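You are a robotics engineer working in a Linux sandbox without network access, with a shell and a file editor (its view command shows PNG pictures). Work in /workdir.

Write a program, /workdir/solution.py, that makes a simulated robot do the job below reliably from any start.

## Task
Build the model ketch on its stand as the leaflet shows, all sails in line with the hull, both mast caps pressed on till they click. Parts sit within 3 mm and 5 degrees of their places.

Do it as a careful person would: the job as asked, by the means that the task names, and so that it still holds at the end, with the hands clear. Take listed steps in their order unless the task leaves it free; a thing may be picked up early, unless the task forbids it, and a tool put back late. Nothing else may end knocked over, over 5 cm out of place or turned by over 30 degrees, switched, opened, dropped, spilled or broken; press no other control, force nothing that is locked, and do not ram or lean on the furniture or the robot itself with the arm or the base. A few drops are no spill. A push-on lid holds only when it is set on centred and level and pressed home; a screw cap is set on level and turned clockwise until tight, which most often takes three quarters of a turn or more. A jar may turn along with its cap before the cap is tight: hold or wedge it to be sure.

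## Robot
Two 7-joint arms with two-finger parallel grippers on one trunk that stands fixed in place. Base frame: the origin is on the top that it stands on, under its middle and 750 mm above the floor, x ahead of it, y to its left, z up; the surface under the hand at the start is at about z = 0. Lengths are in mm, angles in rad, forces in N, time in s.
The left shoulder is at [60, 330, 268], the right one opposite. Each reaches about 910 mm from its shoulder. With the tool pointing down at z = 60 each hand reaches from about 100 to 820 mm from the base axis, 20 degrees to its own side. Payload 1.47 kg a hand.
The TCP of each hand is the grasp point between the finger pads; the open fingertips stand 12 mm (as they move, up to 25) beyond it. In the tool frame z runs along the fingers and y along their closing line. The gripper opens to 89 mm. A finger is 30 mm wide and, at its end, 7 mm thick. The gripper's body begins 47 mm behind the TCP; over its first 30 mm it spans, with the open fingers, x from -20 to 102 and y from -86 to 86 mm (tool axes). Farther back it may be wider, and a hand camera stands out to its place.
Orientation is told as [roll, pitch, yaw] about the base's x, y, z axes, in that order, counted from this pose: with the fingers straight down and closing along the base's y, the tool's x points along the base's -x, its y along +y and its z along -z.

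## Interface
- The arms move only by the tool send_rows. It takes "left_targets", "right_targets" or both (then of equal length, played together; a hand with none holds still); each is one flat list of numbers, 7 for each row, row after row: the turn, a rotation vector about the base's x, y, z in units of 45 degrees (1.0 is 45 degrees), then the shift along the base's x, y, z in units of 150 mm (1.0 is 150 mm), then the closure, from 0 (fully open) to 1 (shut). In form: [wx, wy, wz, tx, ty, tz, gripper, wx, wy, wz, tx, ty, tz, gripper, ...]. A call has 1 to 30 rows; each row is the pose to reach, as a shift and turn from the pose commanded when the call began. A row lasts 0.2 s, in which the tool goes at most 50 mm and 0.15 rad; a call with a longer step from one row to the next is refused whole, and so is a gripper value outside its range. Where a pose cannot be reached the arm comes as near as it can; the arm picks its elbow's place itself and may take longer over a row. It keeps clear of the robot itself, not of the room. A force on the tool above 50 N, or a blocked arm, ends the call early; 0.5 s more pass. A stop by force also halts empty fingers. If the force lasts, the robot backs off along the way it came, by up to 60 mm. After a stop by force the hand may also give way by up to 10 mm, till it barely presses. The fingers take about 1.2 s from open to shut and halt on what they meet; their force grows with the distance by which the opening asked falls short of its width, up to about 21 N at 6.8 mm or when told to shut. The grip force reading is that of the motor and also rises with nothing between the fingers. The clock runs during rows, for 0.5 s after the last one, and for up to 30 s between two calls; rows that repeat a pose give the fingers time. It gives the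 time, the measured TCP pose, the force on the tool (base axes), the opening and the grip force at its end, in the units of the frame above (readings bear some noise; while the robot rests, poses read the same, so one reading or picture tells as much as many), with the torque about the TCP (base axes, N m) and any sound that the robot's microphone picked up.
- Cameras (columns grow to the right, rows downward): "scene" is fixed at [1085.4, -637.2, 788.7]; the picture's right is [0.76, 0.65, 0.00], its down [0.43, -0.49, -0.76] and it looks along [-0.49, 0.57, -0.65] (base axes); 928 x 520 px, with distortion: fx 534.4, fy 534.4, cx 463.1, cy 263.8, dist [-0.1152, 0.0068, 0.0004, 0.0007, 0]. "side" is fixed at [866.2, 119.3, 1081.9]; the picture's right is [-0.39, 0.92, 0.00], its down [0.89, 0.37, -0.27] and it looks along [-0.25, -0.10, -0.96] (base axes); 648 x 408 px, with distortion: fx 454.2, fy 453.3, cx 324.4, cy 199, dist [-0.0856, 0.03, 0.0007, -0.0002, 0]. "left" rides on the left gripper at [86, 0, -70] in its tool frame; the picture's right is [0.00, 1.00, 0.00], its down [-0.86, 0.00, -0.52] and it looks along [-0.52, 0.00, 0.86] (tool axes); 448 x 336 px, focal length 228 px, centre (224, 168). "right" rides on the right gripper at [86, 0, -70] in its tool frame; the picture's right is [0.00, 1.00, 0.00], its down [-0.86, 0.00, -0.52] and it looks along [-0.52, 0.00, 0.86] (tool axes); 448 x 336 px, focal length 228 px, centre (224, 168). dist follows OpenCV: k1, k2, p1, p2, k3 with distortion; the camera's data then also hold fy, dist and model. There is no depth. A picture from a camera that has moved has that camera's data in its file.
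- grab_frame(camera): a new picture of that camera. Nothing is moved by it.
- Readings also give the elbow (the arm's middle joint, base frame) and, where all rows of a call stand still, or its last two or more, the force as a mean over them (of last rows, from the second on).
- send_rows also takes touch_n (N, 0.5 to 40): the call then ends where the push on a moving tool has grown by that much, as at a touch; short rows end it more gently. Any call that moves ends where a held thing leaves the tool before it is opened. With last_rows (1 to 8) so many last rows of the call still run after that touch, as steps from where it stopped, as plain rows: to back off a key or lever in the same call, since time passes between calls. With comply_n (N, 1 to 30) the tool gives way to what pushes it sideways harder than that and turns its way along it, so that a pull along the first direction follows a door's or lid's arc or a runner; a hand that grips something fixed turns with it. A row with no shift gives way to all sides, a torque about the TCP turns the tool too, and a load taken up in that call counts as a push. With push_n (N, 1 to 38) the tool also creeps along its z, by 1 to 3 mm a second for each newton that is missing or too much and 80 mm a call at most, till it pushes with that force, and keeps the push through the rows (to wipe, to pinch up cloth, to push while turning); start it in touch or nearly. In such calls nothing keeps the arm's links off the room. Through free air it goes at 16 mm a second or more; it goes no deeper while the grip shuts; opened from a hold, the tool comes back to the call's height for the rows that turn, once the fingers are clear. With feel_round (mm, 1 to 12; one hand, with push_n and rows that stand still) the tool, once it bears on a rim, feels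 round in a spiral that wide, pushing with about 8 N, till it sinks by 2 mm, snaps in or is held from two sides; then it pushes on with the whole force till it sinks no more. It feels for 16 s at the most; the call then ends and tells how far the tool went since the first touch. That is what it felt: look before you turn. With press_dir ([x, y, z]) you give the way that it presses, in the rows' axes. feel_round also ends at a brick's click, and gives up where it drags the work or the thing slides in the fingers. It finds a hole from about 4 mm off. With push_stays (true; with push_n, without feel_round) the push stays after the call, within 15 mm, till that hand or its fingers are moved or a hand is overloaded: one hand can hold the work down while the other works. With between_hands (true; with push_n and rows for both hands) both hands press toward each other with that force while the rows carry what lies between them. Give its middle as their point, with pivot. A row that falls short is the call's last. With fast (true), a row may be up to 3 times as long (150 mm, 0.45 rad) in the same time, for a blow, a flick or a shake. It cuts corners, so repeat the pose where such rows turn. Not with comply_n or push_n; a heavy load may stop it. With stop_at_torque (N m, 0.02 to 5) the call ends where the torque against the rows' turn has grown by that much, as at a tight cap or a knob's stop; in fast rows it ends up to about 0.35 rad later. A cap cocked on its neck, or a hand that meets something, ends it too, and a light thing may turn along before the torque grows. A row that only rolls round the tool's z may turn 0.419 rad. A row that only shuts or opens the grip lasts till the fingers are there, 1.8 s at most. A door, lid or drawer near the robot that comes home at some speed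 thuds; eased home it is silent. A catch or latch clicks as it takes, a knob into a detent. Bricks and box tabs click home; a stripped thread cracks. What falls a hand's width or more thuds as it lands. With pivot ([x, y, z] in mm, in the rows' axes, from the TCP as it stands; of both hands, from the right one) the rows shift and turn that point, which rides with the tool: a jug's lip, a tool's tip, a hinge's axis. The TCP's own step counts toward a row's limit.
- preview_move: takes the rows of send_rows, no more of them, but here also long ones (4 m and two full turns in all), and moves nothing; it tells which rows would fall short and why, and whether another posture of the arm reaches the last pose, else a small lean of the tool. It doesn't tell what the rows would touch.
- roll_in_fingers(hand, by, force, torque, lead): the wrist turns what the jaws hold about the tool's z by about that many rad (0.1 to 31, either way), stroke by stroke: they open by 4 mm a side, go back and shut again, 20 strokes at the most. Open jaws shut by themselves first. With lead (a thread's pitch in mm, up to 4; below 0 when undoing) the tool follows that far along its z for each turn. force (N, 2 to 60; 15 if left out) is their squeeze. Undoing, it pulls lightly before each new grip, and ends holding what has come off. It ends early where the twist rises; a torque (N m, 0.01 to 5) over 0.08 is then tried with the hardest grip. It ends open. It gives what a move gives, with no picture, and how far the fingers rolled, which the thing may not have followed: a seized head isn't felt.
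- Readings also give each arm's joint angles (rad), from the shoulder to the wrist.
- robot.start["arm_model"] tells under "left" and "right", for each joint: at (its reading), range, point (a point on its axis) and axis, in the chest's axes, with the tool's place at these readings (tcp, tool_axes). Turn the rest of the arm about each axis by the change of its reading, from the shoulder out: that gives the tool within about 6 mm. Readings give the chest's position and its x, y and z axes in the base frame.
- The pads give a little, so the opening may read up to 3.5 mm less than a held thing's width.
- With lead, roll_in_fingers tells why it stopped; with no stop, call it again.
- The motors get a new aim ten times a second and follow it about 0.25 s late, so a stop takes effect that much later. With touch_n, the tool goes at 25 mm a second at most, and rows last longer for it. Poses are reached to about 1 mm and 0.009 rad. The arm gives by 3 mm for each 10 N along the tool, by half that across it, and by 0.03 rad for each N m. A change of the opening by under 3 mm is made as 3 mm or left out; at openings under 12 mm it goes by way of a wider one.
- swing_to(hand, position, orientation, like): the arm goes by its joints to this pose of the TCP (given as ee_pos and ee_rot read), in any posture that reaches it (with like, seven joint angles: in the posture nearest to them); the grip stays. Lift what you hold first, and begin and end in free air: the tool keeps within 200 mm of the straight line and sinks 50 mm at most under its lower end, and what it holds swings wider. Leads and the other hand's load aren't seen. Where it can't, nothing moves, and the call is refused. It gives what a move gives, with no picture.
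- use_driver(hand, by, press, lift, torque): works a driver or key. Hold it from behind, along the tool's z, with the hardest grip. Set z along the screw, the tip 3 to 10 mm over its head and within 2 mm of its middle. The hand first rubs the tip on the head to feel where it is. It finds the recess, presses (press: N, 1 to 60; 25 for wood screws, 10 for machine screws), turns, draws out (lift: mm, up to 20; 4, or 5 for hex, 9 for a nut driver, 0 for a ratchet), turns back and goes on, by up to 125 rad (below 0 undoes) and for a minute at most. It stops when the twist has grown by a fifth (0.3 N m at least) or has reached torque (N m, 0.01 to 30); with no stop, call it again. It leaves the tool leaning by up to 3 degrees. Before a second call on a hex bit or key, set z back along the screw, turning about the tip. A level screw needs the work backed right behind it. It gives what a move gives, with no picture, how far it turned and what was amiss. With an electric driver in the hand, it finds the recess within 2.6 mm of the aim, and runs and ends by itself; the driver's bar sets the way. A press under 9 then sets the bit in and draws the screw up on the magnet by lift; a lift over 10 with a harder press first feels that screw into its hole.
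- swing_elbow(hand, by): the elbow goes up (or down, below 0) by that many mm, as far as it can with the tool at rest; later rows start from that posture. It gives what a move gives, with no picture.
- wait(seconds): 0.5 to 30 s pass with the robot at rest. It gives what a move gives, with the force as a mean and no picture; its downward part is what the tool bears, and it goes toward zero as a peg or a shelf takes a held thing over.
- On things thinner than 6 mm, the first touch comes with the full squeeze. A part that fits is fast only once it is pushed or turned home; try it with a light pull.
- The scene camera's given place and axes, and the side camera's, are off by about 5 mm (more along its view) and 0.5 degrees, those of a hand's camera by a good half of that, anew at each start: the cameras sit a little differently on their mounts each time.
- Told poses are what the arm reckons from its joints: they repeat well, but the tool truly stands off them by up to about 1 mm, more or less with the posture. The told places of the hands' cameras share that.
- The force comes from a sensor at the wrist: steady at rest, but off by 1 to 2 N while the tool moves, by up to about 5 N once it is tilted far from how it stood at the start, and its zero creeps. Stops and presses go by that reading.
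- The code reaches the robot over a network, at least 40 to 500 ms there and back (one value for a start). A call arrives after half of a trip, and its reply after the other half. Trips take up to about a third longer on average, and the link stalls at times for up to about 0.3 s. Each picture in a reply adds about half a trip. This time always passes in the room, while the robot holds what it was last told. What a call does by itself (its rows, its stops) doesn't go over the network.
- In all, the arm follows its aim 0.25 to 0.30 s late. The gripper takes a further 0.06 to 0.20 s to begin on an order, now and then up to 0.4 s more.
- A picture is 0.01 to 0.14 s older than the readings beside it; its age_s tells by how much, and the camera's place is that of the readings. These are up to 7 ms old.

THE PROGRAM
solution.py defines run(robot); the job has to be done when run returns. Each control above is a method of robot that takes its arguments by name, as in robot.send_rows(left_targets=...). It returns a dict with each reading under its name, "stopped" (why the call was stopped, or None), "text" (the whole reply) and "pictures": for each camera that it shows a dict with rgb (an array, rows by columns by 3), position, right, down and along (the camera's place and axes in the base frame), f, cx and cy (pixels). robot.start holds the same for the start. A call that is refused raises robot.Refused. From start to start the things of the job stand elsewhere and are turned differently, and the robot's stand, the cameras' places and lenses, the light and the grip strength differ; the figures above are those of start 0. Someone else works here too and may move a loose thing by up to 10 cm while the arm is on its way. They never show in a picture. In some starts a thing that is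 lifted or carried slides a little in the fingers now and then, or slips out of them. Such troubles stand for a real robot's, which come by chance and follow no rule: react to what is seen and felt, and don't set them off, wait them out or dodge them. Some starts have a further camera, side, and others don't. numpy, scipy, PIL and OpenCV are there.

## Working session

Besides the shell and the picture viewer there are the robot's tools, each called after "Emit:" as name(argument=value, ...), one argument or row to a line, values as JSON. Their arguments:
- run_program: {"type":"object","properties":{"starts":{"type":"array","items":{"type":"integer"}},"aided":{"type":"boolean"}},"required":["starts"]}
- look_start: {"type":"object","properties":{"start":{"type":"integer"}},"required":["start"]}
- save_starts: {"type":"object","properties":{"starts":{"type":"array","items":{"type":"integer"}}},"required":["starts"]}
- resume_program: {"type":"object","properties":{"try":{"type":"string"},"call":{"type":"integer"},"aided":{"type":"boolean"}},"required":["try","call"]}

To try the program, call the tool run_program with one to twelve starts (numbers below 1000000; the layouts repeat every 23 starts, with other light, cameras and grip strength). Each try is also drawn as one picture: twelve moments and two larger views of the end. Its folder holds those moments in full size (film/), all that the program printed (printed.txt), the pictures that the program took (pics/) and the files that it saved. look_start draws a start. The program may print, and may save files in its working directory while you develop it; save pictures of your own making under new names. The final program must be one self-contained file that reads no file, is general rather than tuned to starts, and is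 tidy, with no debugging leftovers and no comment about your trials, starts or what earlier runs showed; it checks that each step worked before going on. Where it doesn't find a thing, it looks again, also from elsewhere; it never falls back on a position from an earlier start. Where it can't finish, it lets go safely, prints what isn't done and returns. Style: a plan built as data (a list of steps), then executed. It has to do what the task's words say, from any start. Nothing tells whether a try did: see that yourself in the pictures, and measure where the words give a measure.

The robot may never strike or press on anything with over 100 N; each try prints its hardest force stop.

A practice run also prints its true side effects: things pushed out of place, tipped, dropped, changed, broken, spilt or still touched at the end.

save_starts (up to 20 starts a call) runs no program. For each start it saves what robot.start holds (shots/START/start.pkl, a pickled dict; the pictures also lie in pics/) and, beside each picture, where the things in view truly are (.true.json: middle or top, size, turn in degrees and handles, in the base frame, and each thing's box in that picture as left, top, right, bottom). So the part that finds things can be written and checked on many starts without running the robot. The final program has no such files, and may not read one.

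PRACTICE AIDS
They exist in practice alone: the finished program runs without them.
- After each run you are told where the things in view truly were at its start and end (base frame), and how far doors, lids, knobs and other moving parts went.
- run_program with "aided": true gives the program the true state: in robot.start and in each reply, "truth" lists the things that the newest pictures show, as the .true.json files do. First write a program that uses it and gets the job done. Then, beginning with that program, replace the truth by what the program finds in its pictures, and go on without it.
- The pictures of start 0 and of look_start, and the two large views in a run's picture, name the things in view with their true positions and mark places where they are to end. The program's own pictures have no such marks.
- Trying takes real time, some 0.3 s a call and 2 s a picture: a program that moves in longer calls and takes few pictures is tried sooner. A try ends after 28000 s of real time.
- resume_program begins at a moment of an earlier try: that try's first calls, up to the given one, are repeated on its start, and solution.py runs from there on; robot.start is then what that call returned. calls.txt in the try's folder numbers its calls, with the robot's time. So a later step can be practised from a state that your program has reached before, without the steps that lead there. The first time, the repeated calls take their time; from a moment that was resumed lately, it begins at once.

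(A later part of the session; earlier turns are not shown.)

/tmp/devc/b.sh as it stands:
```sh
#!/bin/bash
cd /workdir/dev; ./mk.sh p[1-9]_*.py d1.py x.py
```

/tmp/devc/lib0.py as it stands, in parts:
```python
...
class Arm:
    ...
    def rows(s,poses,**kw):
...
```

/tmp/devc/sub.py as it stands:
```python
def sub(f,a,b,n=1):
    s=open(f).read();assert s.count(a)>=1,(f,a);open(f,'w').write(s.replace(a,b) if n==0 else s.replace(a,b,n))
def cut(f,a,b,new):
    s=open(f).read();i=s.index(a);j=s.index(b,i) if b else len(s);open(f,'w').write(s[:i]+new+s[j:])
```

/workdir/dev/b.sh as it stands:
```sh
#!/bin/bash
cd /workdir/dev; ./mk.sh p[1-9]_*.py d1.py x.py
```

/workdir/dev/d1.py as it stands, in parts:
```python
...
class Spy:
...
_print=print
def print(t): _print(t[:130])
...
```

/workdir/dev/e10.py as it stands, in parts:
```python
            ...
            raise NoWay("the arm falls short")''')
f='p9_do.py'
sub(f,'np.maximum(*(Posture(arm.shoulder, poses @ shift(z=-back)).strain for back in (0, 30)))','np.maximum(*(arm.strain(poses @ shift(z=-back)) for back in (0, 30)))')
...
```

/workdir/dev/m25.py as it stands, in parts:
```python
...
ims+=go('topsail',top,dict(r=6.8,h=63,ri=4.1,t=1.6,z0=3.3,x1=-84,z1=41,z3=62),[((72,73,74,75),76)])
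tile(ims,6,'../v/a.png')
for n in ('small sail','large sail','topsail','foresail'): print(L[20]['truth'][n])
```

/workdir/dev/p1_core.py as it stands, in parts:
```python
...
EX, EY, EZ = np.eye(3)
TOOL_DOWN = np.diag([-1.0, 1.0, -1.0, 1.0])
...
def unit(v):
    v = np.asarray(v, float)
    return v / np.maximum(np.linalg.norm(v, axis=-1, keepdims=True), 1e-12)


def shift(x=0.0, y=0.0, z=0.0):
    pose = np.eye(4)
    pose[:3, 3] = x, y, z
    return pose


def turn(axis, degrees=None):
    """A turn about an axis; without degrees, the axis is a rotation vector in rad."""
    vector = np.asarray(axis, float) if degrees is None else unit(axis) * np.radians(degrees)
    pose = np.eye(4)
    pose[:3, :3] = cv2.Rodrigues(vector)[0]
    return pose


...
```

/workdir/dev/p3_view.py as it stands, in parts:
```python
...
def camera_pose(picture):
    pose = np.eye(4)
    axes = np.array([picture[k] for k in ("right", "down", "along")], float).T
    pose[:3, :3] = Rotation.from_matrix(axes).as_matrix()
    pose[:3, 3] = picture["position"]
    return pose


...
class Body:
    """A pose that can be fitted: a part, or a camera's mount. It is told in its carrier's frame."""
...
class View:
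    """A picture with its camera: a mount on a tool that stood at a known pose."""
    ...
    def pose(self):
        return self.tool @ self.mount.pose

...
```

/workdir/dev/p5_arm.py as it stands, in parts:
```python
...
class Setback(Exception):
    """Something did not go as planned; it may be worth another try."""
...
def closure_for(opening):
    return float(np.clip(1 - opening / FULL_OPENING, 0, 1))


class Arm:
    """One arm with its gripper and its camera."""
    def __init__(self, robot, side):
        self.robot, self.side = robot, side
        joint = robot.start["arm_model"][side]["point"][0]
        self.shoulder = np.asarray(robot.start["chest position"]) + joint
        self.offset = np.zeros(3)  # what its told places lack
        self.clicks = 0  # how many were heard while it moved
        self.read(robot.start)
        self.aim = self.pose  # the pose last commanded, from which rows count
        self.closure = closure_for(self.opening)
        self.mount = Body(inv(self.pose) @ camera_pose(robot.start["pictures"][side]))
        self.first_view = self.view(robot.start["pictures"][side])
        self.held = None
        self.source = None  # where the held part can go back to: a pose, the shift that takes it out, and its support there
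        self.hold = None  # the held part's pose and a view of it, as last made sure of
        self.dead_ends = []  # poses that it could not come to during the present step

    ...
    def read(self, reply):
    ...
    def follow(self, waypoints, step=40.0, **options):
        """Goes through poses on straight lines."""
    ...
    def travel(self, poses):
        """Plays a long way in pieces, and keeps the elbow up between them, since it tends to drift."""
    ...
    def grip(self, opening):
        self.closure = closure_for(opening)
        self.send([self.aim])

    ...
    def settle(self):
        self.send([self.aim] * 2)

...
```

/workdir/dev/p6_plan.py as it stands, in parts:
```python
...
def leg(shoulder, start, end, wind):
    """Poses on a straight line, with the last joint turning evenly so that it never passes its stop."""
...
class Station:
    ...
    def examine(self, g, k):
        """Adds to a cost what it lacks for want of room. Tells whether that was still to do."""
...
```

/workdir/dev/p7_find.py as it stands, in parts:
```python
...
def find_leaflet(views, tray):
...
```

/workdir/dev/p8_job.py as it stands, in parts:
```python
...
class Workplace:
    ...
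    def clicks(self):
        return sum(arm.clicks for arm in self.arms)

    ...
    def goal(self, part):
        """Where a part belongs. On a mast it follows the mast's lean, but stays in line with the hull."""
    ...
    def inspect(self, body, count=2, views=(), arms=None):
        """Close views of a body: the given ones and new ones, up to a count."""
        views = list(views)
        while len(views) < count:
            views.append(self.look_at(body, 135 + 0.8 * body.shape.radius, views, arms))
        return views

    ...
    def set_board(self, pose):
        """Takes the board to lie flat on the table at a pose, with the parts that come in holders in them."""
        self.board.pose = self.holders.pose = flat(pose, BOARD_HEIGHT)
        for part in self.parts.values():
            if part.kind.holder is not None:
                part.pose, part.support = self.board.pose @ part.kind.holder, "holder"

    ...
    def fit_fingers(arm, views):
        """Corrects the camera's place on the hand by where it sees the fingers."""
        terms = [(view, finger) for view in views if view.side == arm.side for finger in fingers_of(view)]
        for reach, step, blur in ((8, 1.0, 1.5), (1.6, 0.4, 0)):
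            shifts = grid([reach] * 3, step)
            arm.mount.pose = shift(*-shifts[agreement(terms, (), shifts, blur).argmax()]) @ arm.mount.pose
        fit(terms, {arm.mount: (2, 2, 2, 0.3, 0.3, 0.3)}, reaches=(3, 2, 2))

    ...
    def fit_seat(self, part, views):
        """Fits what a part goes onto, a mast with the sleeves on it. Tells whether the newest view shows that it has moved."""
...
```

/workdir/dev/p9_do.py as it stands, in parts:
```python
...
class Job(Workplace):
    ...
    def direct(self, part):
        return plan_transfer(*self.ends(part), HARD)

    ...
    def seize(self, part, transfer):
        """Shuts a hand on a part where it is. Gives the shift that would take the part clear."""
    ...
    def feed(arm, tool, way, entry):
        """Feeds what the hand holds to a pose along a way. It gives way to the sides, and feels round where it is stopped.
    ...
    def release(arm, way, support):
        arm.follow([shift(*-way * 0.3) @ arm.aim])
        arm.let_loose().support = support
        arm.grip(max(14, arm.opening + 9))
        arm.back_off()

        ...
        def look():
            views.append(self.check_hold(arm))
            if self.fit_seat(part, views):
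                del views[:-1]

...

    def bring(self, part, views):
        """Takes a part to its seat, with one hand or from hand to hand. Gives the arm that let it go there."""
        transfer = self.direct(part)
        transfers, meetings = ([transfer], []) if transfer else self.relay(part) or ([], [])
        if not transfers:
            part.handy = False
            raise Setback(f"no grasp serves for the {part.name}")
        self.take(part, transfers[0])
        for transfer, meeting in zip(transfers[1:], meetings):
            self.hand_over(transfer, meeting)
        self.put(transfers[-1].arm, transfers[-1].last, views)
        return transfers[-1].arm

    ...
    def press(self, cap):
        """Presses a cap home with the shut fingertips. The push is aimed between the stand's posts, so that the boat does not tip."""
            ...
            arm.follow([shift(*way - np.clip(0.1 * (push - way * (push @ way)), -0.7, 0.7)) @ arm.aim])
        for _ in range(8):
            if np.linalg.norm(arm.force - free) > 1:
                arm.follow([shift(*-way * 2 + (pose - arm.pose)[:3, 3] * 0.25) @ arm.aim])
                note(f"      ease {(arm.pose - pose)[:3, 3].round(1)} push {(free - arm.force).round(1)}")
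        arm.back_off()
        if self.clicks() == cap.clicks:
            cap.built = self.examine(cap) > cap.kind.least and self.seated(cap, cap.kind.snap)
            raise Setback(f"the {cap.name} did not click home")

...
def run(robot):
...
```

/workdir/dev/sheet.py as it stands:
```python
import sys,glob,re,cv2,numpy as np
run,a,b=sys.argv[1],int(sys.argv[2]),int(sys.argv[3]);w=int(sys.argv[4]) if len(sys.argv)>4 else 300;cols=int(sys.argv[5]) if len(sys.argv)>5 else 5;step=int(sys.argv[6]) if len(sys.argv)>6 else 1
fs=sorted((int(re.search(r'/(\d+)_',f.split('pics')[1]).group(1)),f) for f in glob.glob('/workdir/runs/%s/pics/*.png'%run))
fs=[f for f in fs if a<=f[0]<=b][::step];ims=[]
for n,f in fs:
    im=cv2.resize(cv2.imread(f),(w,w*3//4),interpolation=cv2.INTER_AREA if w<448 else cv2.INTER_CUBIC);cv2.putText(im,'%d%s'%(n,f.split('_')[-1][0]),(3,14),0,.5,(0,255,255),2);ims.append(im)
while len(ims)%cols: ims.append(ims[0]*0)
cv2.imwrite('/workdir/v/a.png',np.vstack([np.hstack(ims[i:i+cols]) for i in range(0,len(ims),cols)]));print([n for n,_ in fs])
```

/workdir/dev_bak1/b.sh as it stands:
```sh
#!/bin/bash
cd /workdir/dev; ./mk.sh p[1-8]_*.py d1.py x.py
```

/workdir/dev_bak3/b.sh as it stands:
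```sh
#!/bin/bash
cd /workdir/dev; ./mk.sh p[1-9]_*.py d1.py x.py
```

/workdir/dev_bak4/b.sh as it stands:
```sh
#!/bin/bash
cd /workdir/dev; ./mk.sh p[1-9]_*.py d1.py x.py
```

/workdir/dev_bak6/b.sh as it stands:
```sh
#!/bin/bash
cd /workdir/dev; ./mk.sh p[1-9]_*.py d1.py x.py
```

View /workdir/runs/045_start144/film.png

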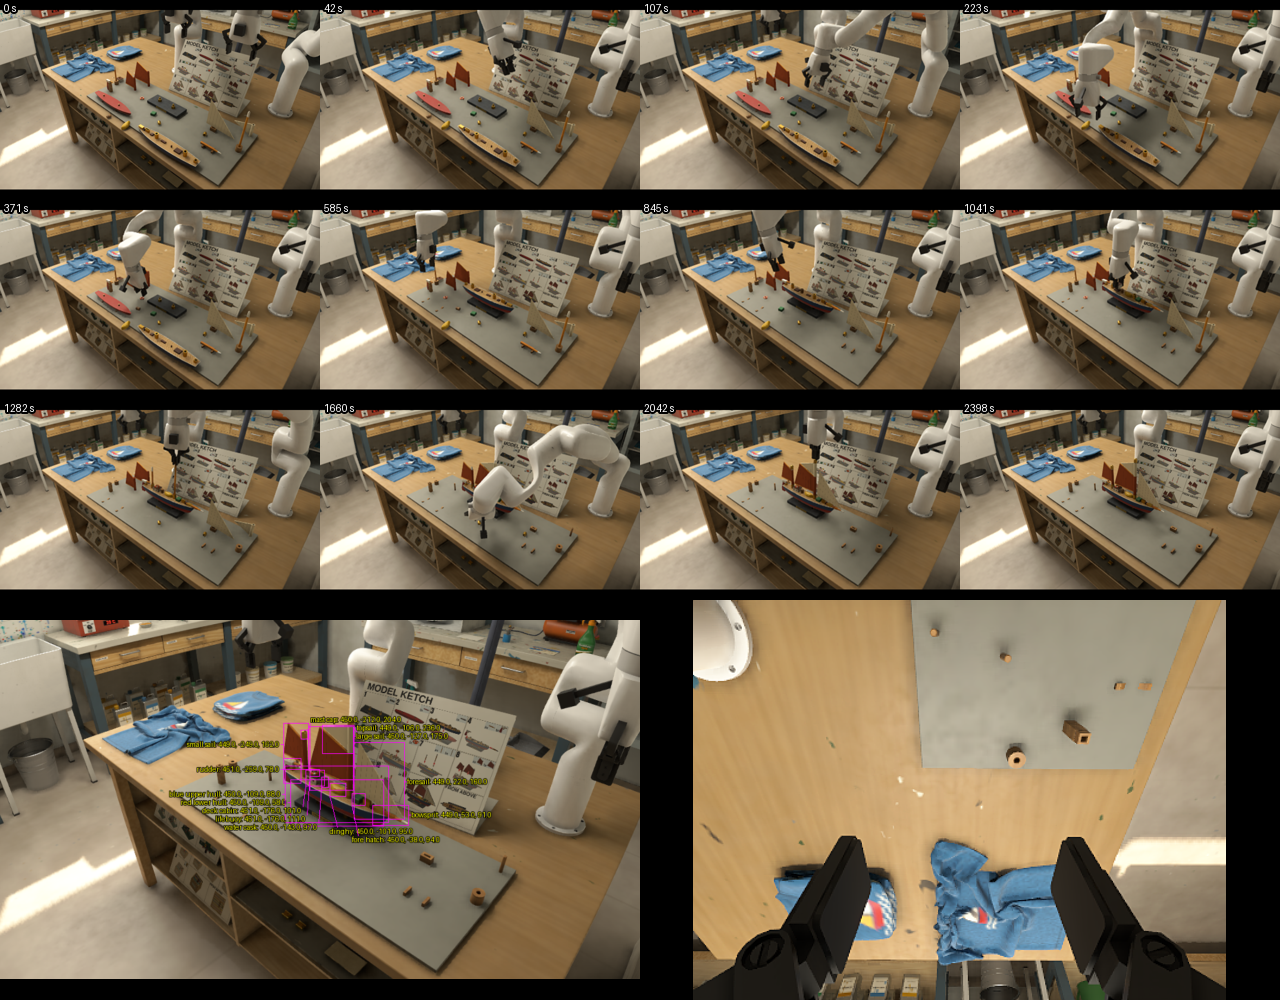

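```bash
cd /workdir/dev; python sheet.py 045_start144 1396 1715 448 4
```

```text
[1396, 1401, 1409, 1417, 1421, 1425, 1428, 1431, 1437, 1440, 1444, 1459, 1466, 1514, 1517, 1522, 1530, 1580, 1585, 1590, 1603, 1646, 1651, 1657, 1664, 1706, 1711]
```

View /workdir/v/a.png

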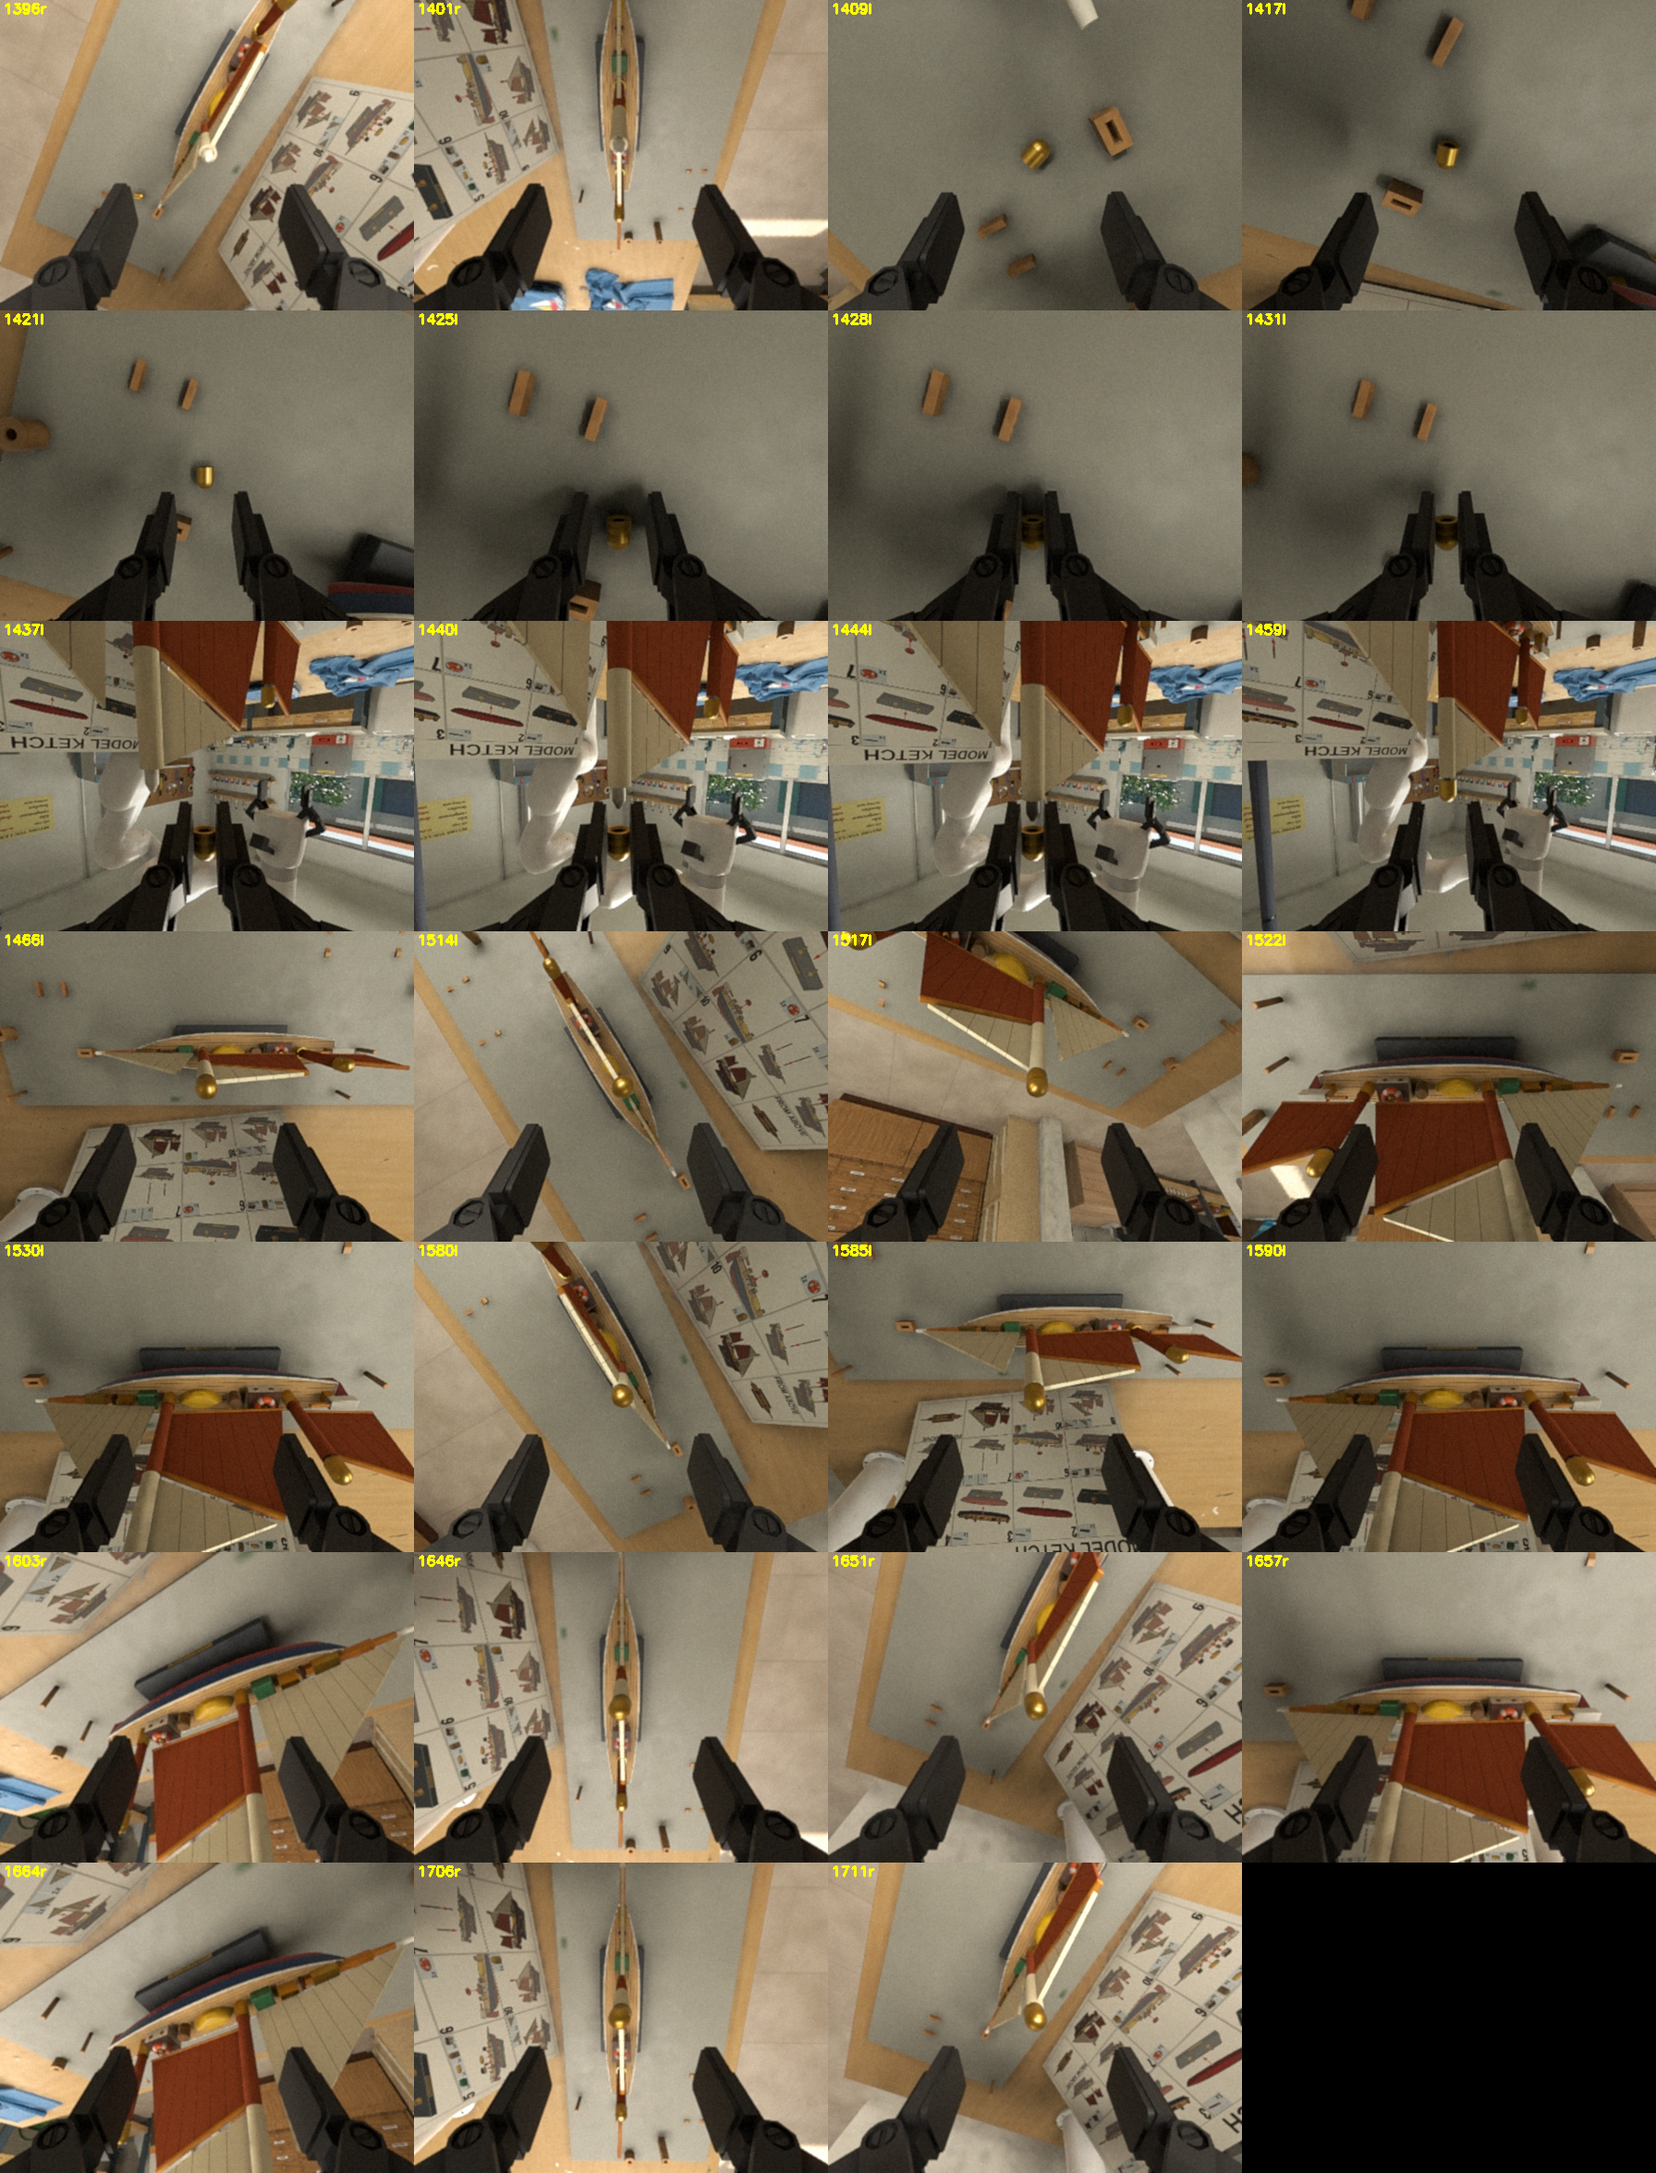

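```bash
cd /workdir/dev; grep -n "cap\b\|CAP\|DOME" p2_parts.py | head; cat > t75.py <<'E'
from t45 import *
from PIL import Image
def load(run):
    fs=sorted(glob.glob('../runs/%s/pics/*.json'%run),key=lambda f:int(os.path.basename(f).split('_')[0]))
    return [(int(os.path.basename(f).split('_')[0]),f) for f in fs if 'left' in f or 'right' in f]
def crops(run,p,lo,hi):
    out=[]
    for n,f in load(run):
        if not lo<=n<=hi: continue
        d=json.load(open(f));v=np.array(p)-d['position'];z=v@d['along']
        u=(224+228*(v@d['right'])/z,168+228*(v@d['down'])/z)
        side=np.degrees(np.arccos(abs(unit(v)[2])))
        if z>0 and 30<u[0]<418 and 25<u[1]<310 and side>38 and np.linalg.norm(v)<260:
            r=228*24/z;im=Image.open(f[:-5]+'.png').convert('RGB').transform((260,260),Image.EXTENT,(u[0]-r,u[1]-r,u[0]+r,u[1]+r),Image.BICUBIC)
            a=np.array(im);cv2.putText(a,'%s %d %d'%(run[-3:],n,side),(3,14),0,.5,(255,255,0),2);out.append(a)
    return out
ims=crops('045_start144',(450,-69,275),1450,2000)[:7]
while len(ims)%7: ims.append(ims[0]*0)
ims+=crops('045_start142',(450,-70,275),1330,2000)[:14]
while len(ims)%7: ims.append(ims[0]*0)
Image.fromarray(np.vstack([np.hstack(ims[i:i+7]) for i in range(0,len(ims),7)])).save('../v/a.png')
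E
python t75.py; awk '$1>=1395 && $1<=1470 {printf "%s %s %s; ",$1,$2,substr($4,1,4)}' ../runs/045_start144/calls.txt
```

```text
154:DOME, DOME_RADIUS = (0, 0, 11.5), 7.45
155:CAP = Shape(lathe(0, [(0, DOME_RADIUS), *[(DOME[2] + DOME_RADIUS * np.sin(a), DOME_RADIUS * np.cos(a)) for a in np.radians((0, 27, 54, 78))]], "brass"),
184:    "mizzen cap": Kind(CAP, [Pinch((0, 0, 7), 15.1), Pinch((0, 0, 9.5), 19, EZ, 4), Makeshift((0, 0, 11), 15.1, cost=1)], ROUND,
187:KINDS["main cap"] = KINDS["mizzen cap"]
194:    "main cap": (-0.42, 0.2, 0.7),
1395 1831.1 send; 1396 1832.1 send; 1397 1832.2 grab; 1398 1834.4 send; 1399 1835.3 swin; 1400 1837.8 send; 1401 1840.5 send; 1402 1841.5 send; 1403 1841.6 grab; 1404 1844.4 send; 1405 1846.6 send; 1406 1848.8 send; 1407 1850.4 send; 1408 1851.3 send; 1409 1852.3 send; 1410 1854.3 send; 1411 1855.1 send; 1412 1855.9 send; 1413 1856.7 send; 1414 1857.5 send; 1415 1858.2 send; 1416 1859.0 send; 1417 1859.8 send; 1418 1860.7 send; 1419 1861.5 send; 1420 1862.2 send; 1421 1863.0 send; 1422 1863.8 send; 1423 1864.8 send; 1424 1865.6 send; 1425 1866.4 send; 1426 1867.2 send; 1427 1868.0 send; 1428 1868.8 send; 1429 1869.6 send; 1430 1870.4 send; 1431 1871.2 send; 1432 1872.0 send; 1433 1872.8 send; 1434 1873.8 send; 1435 1874.6 send; 1436 1875.4 send; 1437 1876.2 send; 1438 1877.0 send; 1439 1877.8 send; 1440 1878.6 send; 1441 1879.4 send; 1442 1880.2 send; 1443 1881.0 send; 1444 1881.8 send; 1445 1882.6 send; 1446 1883.4 send; 1447 1884.8 send; 1448 1887.0 send; 1449 1888.7 send; 1450 1889.7 send; 1451 1889.7 grab; 1452 1892.0 send; 1453 1893.0 send; 1454 1893.1 grab; 1455 1895.1 send; 1456 1897.2 send; 1457 1898.2 send; 1458 1899.2 send; 1459 1899.3 grab; 1460 1900.9 send; 1461 1903.1 send; 1462 1905.3 send; 1463 1907.5 send; 1464 1908.5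 send; 1465 1909.7 send; 1466 1910.7 send; 1467 1910.8 grab; 1468 1923.2 send; 1469 1924.5 send; 1470 1926.7 send; 
```

View /workdir/v/a.png

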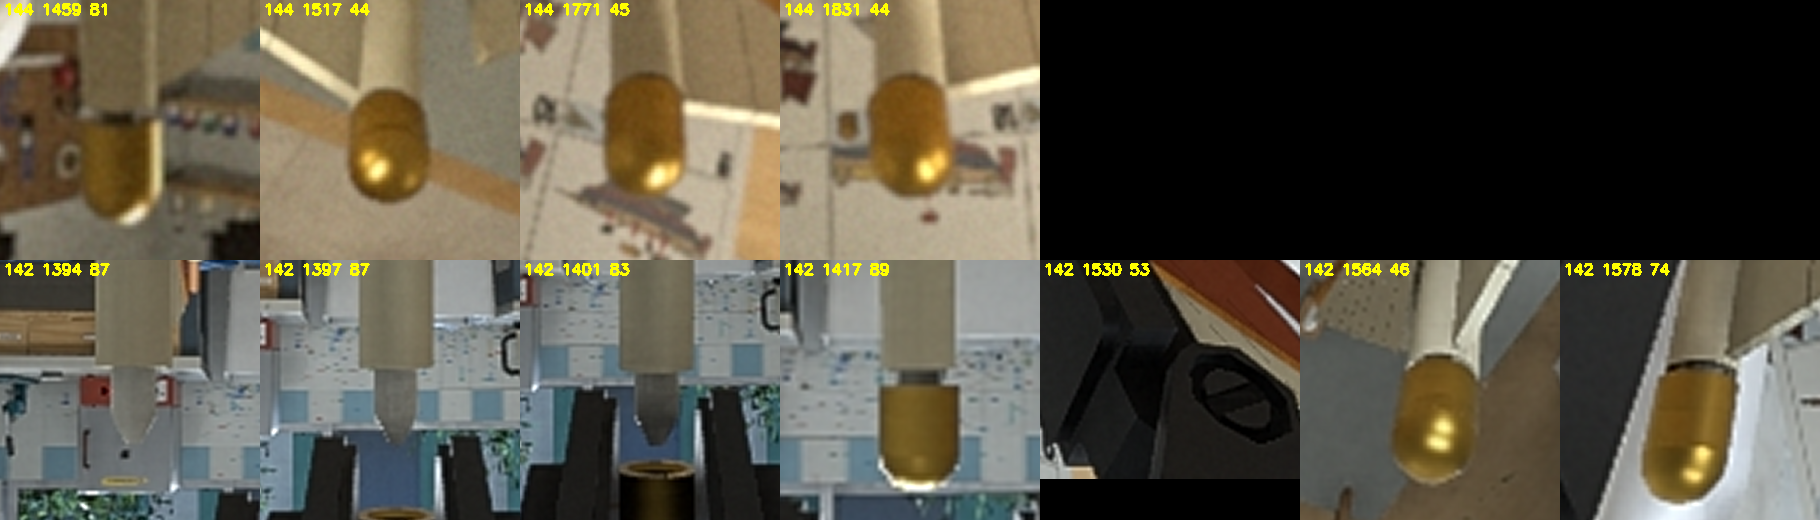

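```bash
cd /workdir; python - <<'E'
import glob,pickle,collections,numpy as np
c=collections.Counter();rows=[]
for f in sorted(glob.glob('runs/0[2-4]*/calls.pkl')):
    try: L=pickle.load(open(f,'rb'))
    except Exception: continue
    for i,(n,k,r) in enumerate(L):
        if n=='grab_frame': c['grab keys '+','.join(sorted(r))[:80]]+=1
        if r.get('heard'):
            c[n+': '+str(r['heard'])[:90]]+=1
            if 'snap' in str(r['heard']) or 'click' in str(r['heard']):
                s=max(('left','right'),key=lambda s:np.linalg.norm(L[i-1][2].get(s+'_ft_force',[0])))
                rows.append((f[5:18],i,s[0],[round(float(np.linalg.norm(L[j][2].get(s+'_ft_force',[0]))),1) for j in range(i-2,i+1)],[L[j][2].get(s+'_opening') for j in (i-1,i)]))
for k,v in c.most_common(): print(v,k)
print(len(rows))
for r in rows:
    if r[4][0] and r[4][0]>3 or max(r[3])<9 or max(r[3])>20: print(r)
E
```

```text
15141 grab keys stopped,taken
204 grab keys stopped,taken,text
51 send_rows: snap
42 send_rows: thud
6 send_rows: thud, thud
51
('029_start2/ca', 1204, 'l', [3.4, 3.2, 1.9], [14.8, 23.9])
('032_start10/c', 1313, 'l', [4.4, 4.3, 2.3], [14.8, 23.8])
('037_start69/c', 1498, 'r', [2.9, 3.1, 0.8], [14.4, 23.6])
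('037_start71/c', 1229, 'l', [3.4, 3.6, 0.5], [14.8, 24.0])
('037_start78/c', 2009, 'r', [6.0, 5.8, 2.4], [14.0, 23.0])
('037_start78/c', 2087, 'r', [4.2, 4.0, 1.1], [14.4, 24.2])
```

```bash
cd /workdir/dev; cat > x.py <<'E'

def run(robot):
    arm=Arm.__new__(Arm);arm.robot,arm.side,arm.shoulder,arm.offset,arm.clicks,arm.held=robot,'left',np.array([60,330,268.]),np.zeros(3),0,None
    arm.read(robot.wait(seconds=0.5));arm.aim=arm.pose;arm.closure=closure_for(arm.opening)
    def tell(tag):
        arm.settle();r=robot.grab_frame(camera='left');robot.grab_frame(camera='scene')
        _print(tag,arm.pose[:3,3].round(1),arm.opening,arm.force,arm.clicks,[(t['name'],t['centre'],t.get('tilt')) for t in r.get('truth',[]) if 'mast' in t['name']])
        return r
    r=tell('start')
    caps=[t['centre'] for t in r.get('truth',[]) if t['name']=='mast cap' and t['centre'][2]>250]
    x,y=caps[0][:2] if caps else (449.5,-68.5)
    over=shift(x,y,350)@turn(EZ,90)@TOOL_DOWN
    arm.follow([shift(z=max(0,350-arm.pose[2,3]))@arm.pose]);arm.travel(leg(arm.shoulder,arm.pose,over,arm.wind)[0]);arm.grip(40)
    arm.follow([shift(z=-49)@over],touch_n=3);tell('round')
    arm.grip(0);tell('gripped')
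    arm.follow([shift(z=9)@arm.aim],step=1.5);tell('pulled')
E
./b.sh
```

```text
(no output)
```

Emit:
resume_program(
  try="045_start144",
  call=1450,
  aided=true,
)

```text
start 144: the program ran to its end; ended at 1908 s after 20 calls; force stops 0; side effects: boat mizzen cap is still touched; picture: runs/046_start144/film.png
truly, at the start (base frame, mm): red lower hull middle [625.0, -330.0, 28.0], turned 90.0 degrees; blue upper hull middle [659.0, 64.0, 34.0], turned -89.0 degrees; rudder middle [550.0, -452.0, 49.0], turned 90.0 degrees; bowsprit middle [550.0, 209.0, 25.0], turned -87.0 degrees; deck cabin middle [437.0, -512.0, 25.0], turned 92.0 degrees; lifebuoy middle [481.0, -263.0, 15.0], turned 64.0 degrees; water cask middle [694.0, -272.0, 8.0], turned -92.0 degrees; dinghy middle [684.0, -155.0, 15.0], turned 1.0 degrees; fore hatch middle [538.0, -120.0, 18.0], turned -167.0 degrees; long mast middle [475.0, 295.0, 109.0], turned 90.0 degrees; short mast middle [475.0, -495.0, 71.0], turned 90.0 degrees; large sail middle [360.0, -396.0, 75.0], turned 90.0 degrees; topsail middle [360.0, 256.0, 42.0], turned 90.0 degrees; small sail middle [445.0, -399.0, 63.0], turned 90.0 degrees; foresail middle [440.0, 188.0, 84.0], turned 90.0 degrees; mast cap middle [571.0, -50.0, 18.0], turned 148.0 degrees
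truly, at the end (base frame, mm): red lower hull middle [450.0, -109.0, 58.0], turned 90.0 degrees; blue upper hull middle [450.0, -109.0, 88.0], turned 90.0 degrees; rudder middle [451.0, -260.0, 78.0], turned 90.0 degrees; bowsprit middle [449.0, 53.0, 91.0], turned -133.0 degrees; deck cabin middle [451.0, -176.0, 101.0], turned -90.0 degrees; lifebuoy middle [451.0, -176.0, 111.0], turned 50.0 degrees; water cask middle [450.0, -143.0, 97.0], turned -163.0 degrees; dinghy middle [450.0, -101.0, 95.0], turned 90.0 degrees; fore hatch middle [449.0, -38.0, 94.0], turned -89.0 degrees; long mast middle [450.0, -66.0, 185.0], turned -122.0 degrees; short mast middle [451.0, -211.0, 147.0], turned -67.0 degrees; large sail middle [451.0, -127.0, 175.0], turned 91.0 degrees; topsail middle [451.0, -106.0, 236.0], turned 91.0 degrees; small sail middle [450.0, -249.0, 162.0], turned 89.0 degrees; foresail middle [449.0, 22.0, 160.0], turned 90.0 degrees; mast cap middle [451.0, -212.0, 204.0], turned 149.0 degrees
start [470.8 -37.8 321. ] 80.0 [ 0.  -0.2  0.6] 0 [('long mast', [450.0, -66.0, 185.0], 1), ('short mast', [451.0, -211.0, 147.0], 1), ('mast cap', [451.0, -212.0, 204.0], 1)]
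round [449.4 -68.1 300.7] 40.0 [0.1 0.1 0.6] 0 [('long mast', [450.0, -66.0, 185.0], 1), ('short mast', [451.0, -211.0, 147.0], 1), ('mast cap', [451.0, -212.0, 204.0], 1)]
gripped [449.4 -68.1 300.8] 14.8 [0.1 0.  1.1] 0 [('long mast', [450.0, -66.0, 184.0], 1), ('short mast', [451.0, -211.0, 147.0], 1), ('mast cap', [451.0, -212.0, 204.0], 1)]
pulled [449.2 -68.1 309.8] 14.8 [0.  0.  0.4] 0 [('long mast', [450.0, -66.0, 185.0], 1), ('short mast', [451.0, -211.0, 147.0], 1), ('mast cap', [451.0, -212.0, 204.0], 1)]
```

```bash
cd /workdir/dev; cp ../dev_bak9/solution.py ../solution.py
```

```text
(no output)
```

```bash
cd /workdir/dev; sed -n 184,186p p2_parts.py; cat > e13.py <<'E'
from sub import sub,cut
f='p9_do.py'
sub(f,'''    def bring(self, part, views):''','''    def reseat(self, cap):
        """Lifts a cap just clear of its mast and sets it on afresh. Should the mast come along, it stays within its socket."""
        transfer = self.direct(cap)
        if not transfer:
            raise Setback(f"no grasp serves for the {cap.name}")
        arm, way_out = transfer.arm, self.seize(cap, transfer)
        way, proud = -unit(way_out), cap.kind.snap + 3
        tool = shift(*-way * proud) @ arm.aim
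        arm.follow([shift(*way_out) @ arm.aim], step=4)
        self.feed(arm, tool, way, cap.kind.entry - proud)
        self.release(arm, way, "seat")

    def bring(self, part, views):''')
sub(f,'''            raise Setback(f"the {cap.name} did not click home")''','''            if cap.built:
                self.reseat(cap)
            raise Setback(f"the {cap.name} did not click home")''')
E
python e13.py; cat > x.py <<'E'

def run(robot):
    spy=Spy(robot);spy.start=pickle.load(open('/workdir/shots/6/start.pkl','rb'))
    job=Job(spy);r=spy.wait(seconds=0.5)
    for a in job.arms: a.read(r);a.aim=a.pose;a.closure=closure_for(a.opening)
    job.set_board(shift(450,-114.5,11)@turn(EZ,90));job.stand.pose=job.board.pose
    pic=spy.start['pictures']['scene'];job.leaflet.pose=find_leaflet([View(pic,Body(camera_pose(pic)))],job.board.pose)
    for p in job.parts.values(): p.pose=job.goal(p);p.built=True;p.support='seat';p.pivot=p.kind.pivot
    cap=job.parts['main cap']
    for a in job.arms: job.fit_fingers(a,[job.look(a)])
    job.fit_seat(cap,job.inspect(cap,2,arms=job.arms[:1]));job.examine(cap)
    try:
        job.reseat(cap);_print('reseated',job.clicks())
        job.press(cap);_print('pressed',job.clicks())
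    except Exception: _print(traceback.format_exc()[-600:])
E
./b.sh
```

```text
    "mizzen cap": Kind(CAP, [Pinch((0, 0, 7), 15.1), Pinch((0, 0, 9.5), 19, EZ, 4), Makeshift((0, 0, 11), 15.1, cost=1)], ROUND,
                       entry=12, snap=2.5, play=12),
}
```

Emit:
resume_program(
  try="045_start144",
  call=1450,
)

```text
start 144: the program ran to its end; ended at 2005 s after 82 calls; force stops 0; side effects: none; picture: runs/047_start144/film.png
truly, at the start (base frame, mm): red lower hull middle [625.0, -330.0, 28.0], turned 90.0 degrees; blue upper hull middle [659.0, 64.0, 34.0], turned -89.0 degrees; rudder middle [550.0, -452.0, 49.0], turned 90.0 degrees; bowsprit middle [550.0, 209.0, 25.0], turned -87.0 degrees; deck cabin middle [437.0, -512.0, 25.0], turned 92.0 degrees; lifebuoy middle [481.0, -263.0, 15.0], turned 64.0 degrees; water cask middle [694.0, -272.0, 8.0], turned -92.0 degrees; dinghy middle [684.0, -155.0, 15.0], turned 1.0 degrees; fore hatch middle [538.0, -120.0, 18.0], turned -167.0 degrees; long mast middle [475.0, 295.0, 109.0], turned 90.0 degrees; short mast middle [475.0, -495.0, 71.0], turned 90.0 degrees; large sail middle [360.0, -396.0, 75.0], turned 90.0 degrees; topsail middle [360.0, 256.0, 42.0], turned 90.0 degrees; small sail middle [445.0, -399.0, 63.0], turned 90.0 degrees; foresail middle [440.0, 188.0, 84.0], turned 90.0 degrees; mast cap middle [571.0, -50.0, 18.0], turned 148.0 degrees
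truly, at the end (base frame, mm): red lower hull middle [450.0, -109.0, 58.0], turned 90.0 degrees; blue upper hull middle [450.0, -109.0, 88.0], turned 90.0 degrees; rudder middle [451.0, -259.0, 78.0], turned 90.0 degrees; bowsprit middle [449.0, 53.0, 91.0], turned -148.0 degrees; deck cabin middle [451.0, -176.0, 101.0], turned -90.0 degrees; lifebuoy middle [451.0, -176.0, 111.0], turned 50.0 degrees; water cask middle [450.0, -143.0, 97.0], turned -163.0 degrees; dinghy middle [450.0, -101.0, 95.0], turned 90.0 degrees; fore hatch middle [449.0, -38.0, 94.0], turned -89.0 degrees; large sail middle [451.0, -127.0, 175.0], turned 91.0 degrees; topsail middle [450.0, -106.0, 236.0], turned 91.0 degrees; small sail middle [450.0, -249.0, 162.0], turned 89.0 degrees; foresail middle [449.0, 22.0, 160.0], turned 90.0 degrees; mast cap middle [451.0, -212.0, 204.0], turned 149.0 degrees; mast cap middle [449.0, -69.0, 280.0], turned 21.0 degrees; model stand middle [450.0, -115.0, 32.0], turned 90.0 degrees
reseated 0
pressed 1
```

```bash
cd /workdir/dev; cp ../dev_bak9/solution.py ../solution.py; cut -c1-170 ../runs/047_start144/log.txt
```

```text
[1/1 t1890 c1 v0] leaflet [276.7 -47.6   1.9]
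[6/2 t1899 c11 v4]     seat 0.49 0.55 0.55  moved [ 0.9 -3.9 -0.3] [ 1.3  0.4 -0. ]
[10/3 t1907 c18 v6]     seat 0.56 0.57 0.59  moved [-0.6 -0.3  0.2] [ 0.1 -0.1 -0. ]
[10/3 t1907 c18 v6]   examined main cap seat 2 views 0.59 (0.59) at [449.4 -69.2 280.1] hd 90.0 tilt 2.0
[32/24 t1907 c18 v6]   take main cap left cost 3.4 tilt 2 grasp [ 0.  0. 25.] z [ 0.  0. -1.] x [-1.  0.  0.] open 33.1
[40/24 t1936 c23 v7]     hover 0.50 at [449.3 -69.3 280.1] hd 75.4 tilt 2.0
[43/25 t1941 c28 v8]     gripped 14.8 force [-0.1  0.   0.8]
[49/25 t1949 c37 v9]       left -0.7 against 0.1 across [0.1 0.2 0. ] aside [0. 0. 0.] None
[50/25 t1950 c38 v9]       left -3.4 against -0.1 across [-0.1 -0.  -0. ] aside [0. 0. 0.] None
[58/26 t1964 c49 v11]     seat 0.51 0.50 0.54  moved [ 0.  -0.4  0.5] [-0.  0.  0.]
[62/26 t1974 c56 v13]     seat 0.47 0.45 0.45  moved [-0.3  0.6  0.3] [-0.2 -0.   0. ]
[62/27 t1974 c56 v13]   examined main cap seat 2 views 0.50 (0.51) at [449.4 -69.  281.5] hd 74.9 tilt 1.1
[62/27 t1974 c56 v13]     error main cap [-0.1  0.2  0. ] 0.3 [ -0.3   0.  -15.1]
[62/27 t1974 c56 v13]     reach in left 0.0 tilt 0
[69/27 t1989 c64 v13]       press [ 0.3  0.2 -0.5] push [ 0.   0.2 -0.8] None
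[70/27 t1990 c65 v13]       press [ 0.4 -0.  -0.7] push [ 0.   0.1 -1.8] None
[71/27 t1991 c66 v13]       press [ 0.5 -0.1 -0.9] push [-0.1  0.1 -3.4] None
[72/27 t1992 c67 v13]       press [ 0.6 -0.6 -0.9] push [ 0.   0.1 -4.7] None
[72/27 t1993 c68 v13]       press [ 0.2 -0.3 -0.9] push [-0.1  0.3 -4.7] None
[73/27 t1993 c69 v13]       press [ 0.4 -0.6 -1. ] push [ 0.   0.3 -5.8] None
[74/27 t1994 c70 v13]       press [ 0.3 -0.6 -1.1] push [ 0.   0.1 -6.7] None
[75/27 t1995 c71 v13]       press [ 0.3 -0.7 -1.2] push [ 0.1  0.2 -7.9] None
[76/27 t1996 c72 v13]       press [ 0.3 -0.9 -1.3] push [ 0.1  0.2 -9. ] None
[78/27 t1997 c73 v13]       press [ 0.5 -1.1 -1.4] push [  0.2   0.2 -10.2] None
[79/27 t1997 c74 v13]       press [ 0.8 -1.4 -1.5] push [  0.1   0.2 -11.5] None
[80/27 t1998 c75 v13]       press [ 0.4 -1.3 -1.6] push [ -0.1   0.3 -12.7] None
[81/27 t1999 c76 v13]    HEARD snap
[81/27 t1999 c76 v13]       press [ 1.6 -1.3 -1.9] push [  0.    0.4 -14. ] snap
[83/27 t2000 c77 v13]       ease [ 0.6 -0.8 -2.7] push [  0.    0.3 -10.6]
[84/27 t2001 c78 v13]       ease [-0.4 -0.  -2.2] push [ 0.   0.3 -7.1]
[85/27 t2001 c79 v13]       ease [-0.  -0.4 -2. ] push [-0.1  0.3 -4.7]
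[86/27 t2002 c80 v13]       ease [-0.4  0.1 -1.7] push [-0.1 -0.1 -1.4]
[87/27 t2003 c81 v13]       ease [-0.7  0.2  0. ] push [-0.2  0.   0.1]
```

```bash
cd /workdir/dev; : > x.py; python final.py | grep -v shadows; diff ../dev_bak9/solution.py ../solution.py; mkdir -p ../dev_bak10; cp p[1-9]_*.py ../solution.py ../dev_bak10/; grep -nE "note\(|pickle|open\(|traceback|truth" ../solution.py
```

```text
unused top ['run']
unused member Workplace get_ready
unused member Job check
unused member Job press
unused member Job trim
stored only set()
2748 lines; longest 152
2506a2507,2518
>     def reseat(self, cap):
>         """Lifts a cap just clear of its mast and sets it on afresh. Should the mast come along, it stays within its socket."""
>         transfer = self.direct(cap)
>         if not transfer:
>             raise Setback(f"no grasp serves for the {cap.name}")
>         arm, way_out = transfer.arm, self.seize(cap, transfer)
>         way, proud = -unit(way_out), cap.kind.snap + 3
>         tool = shift(*-way * proud) @ arm.aim
>         arm.follow([shift(*way_out) @ arm.aim], step=4)
>         self.feed(arm, tool, way, cap.kind.entry - proud)
>         self.release(arm, way, "seat")
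> 
2667a2680,2681
>             if cap.built:
>                 self.reseat(cap)
```

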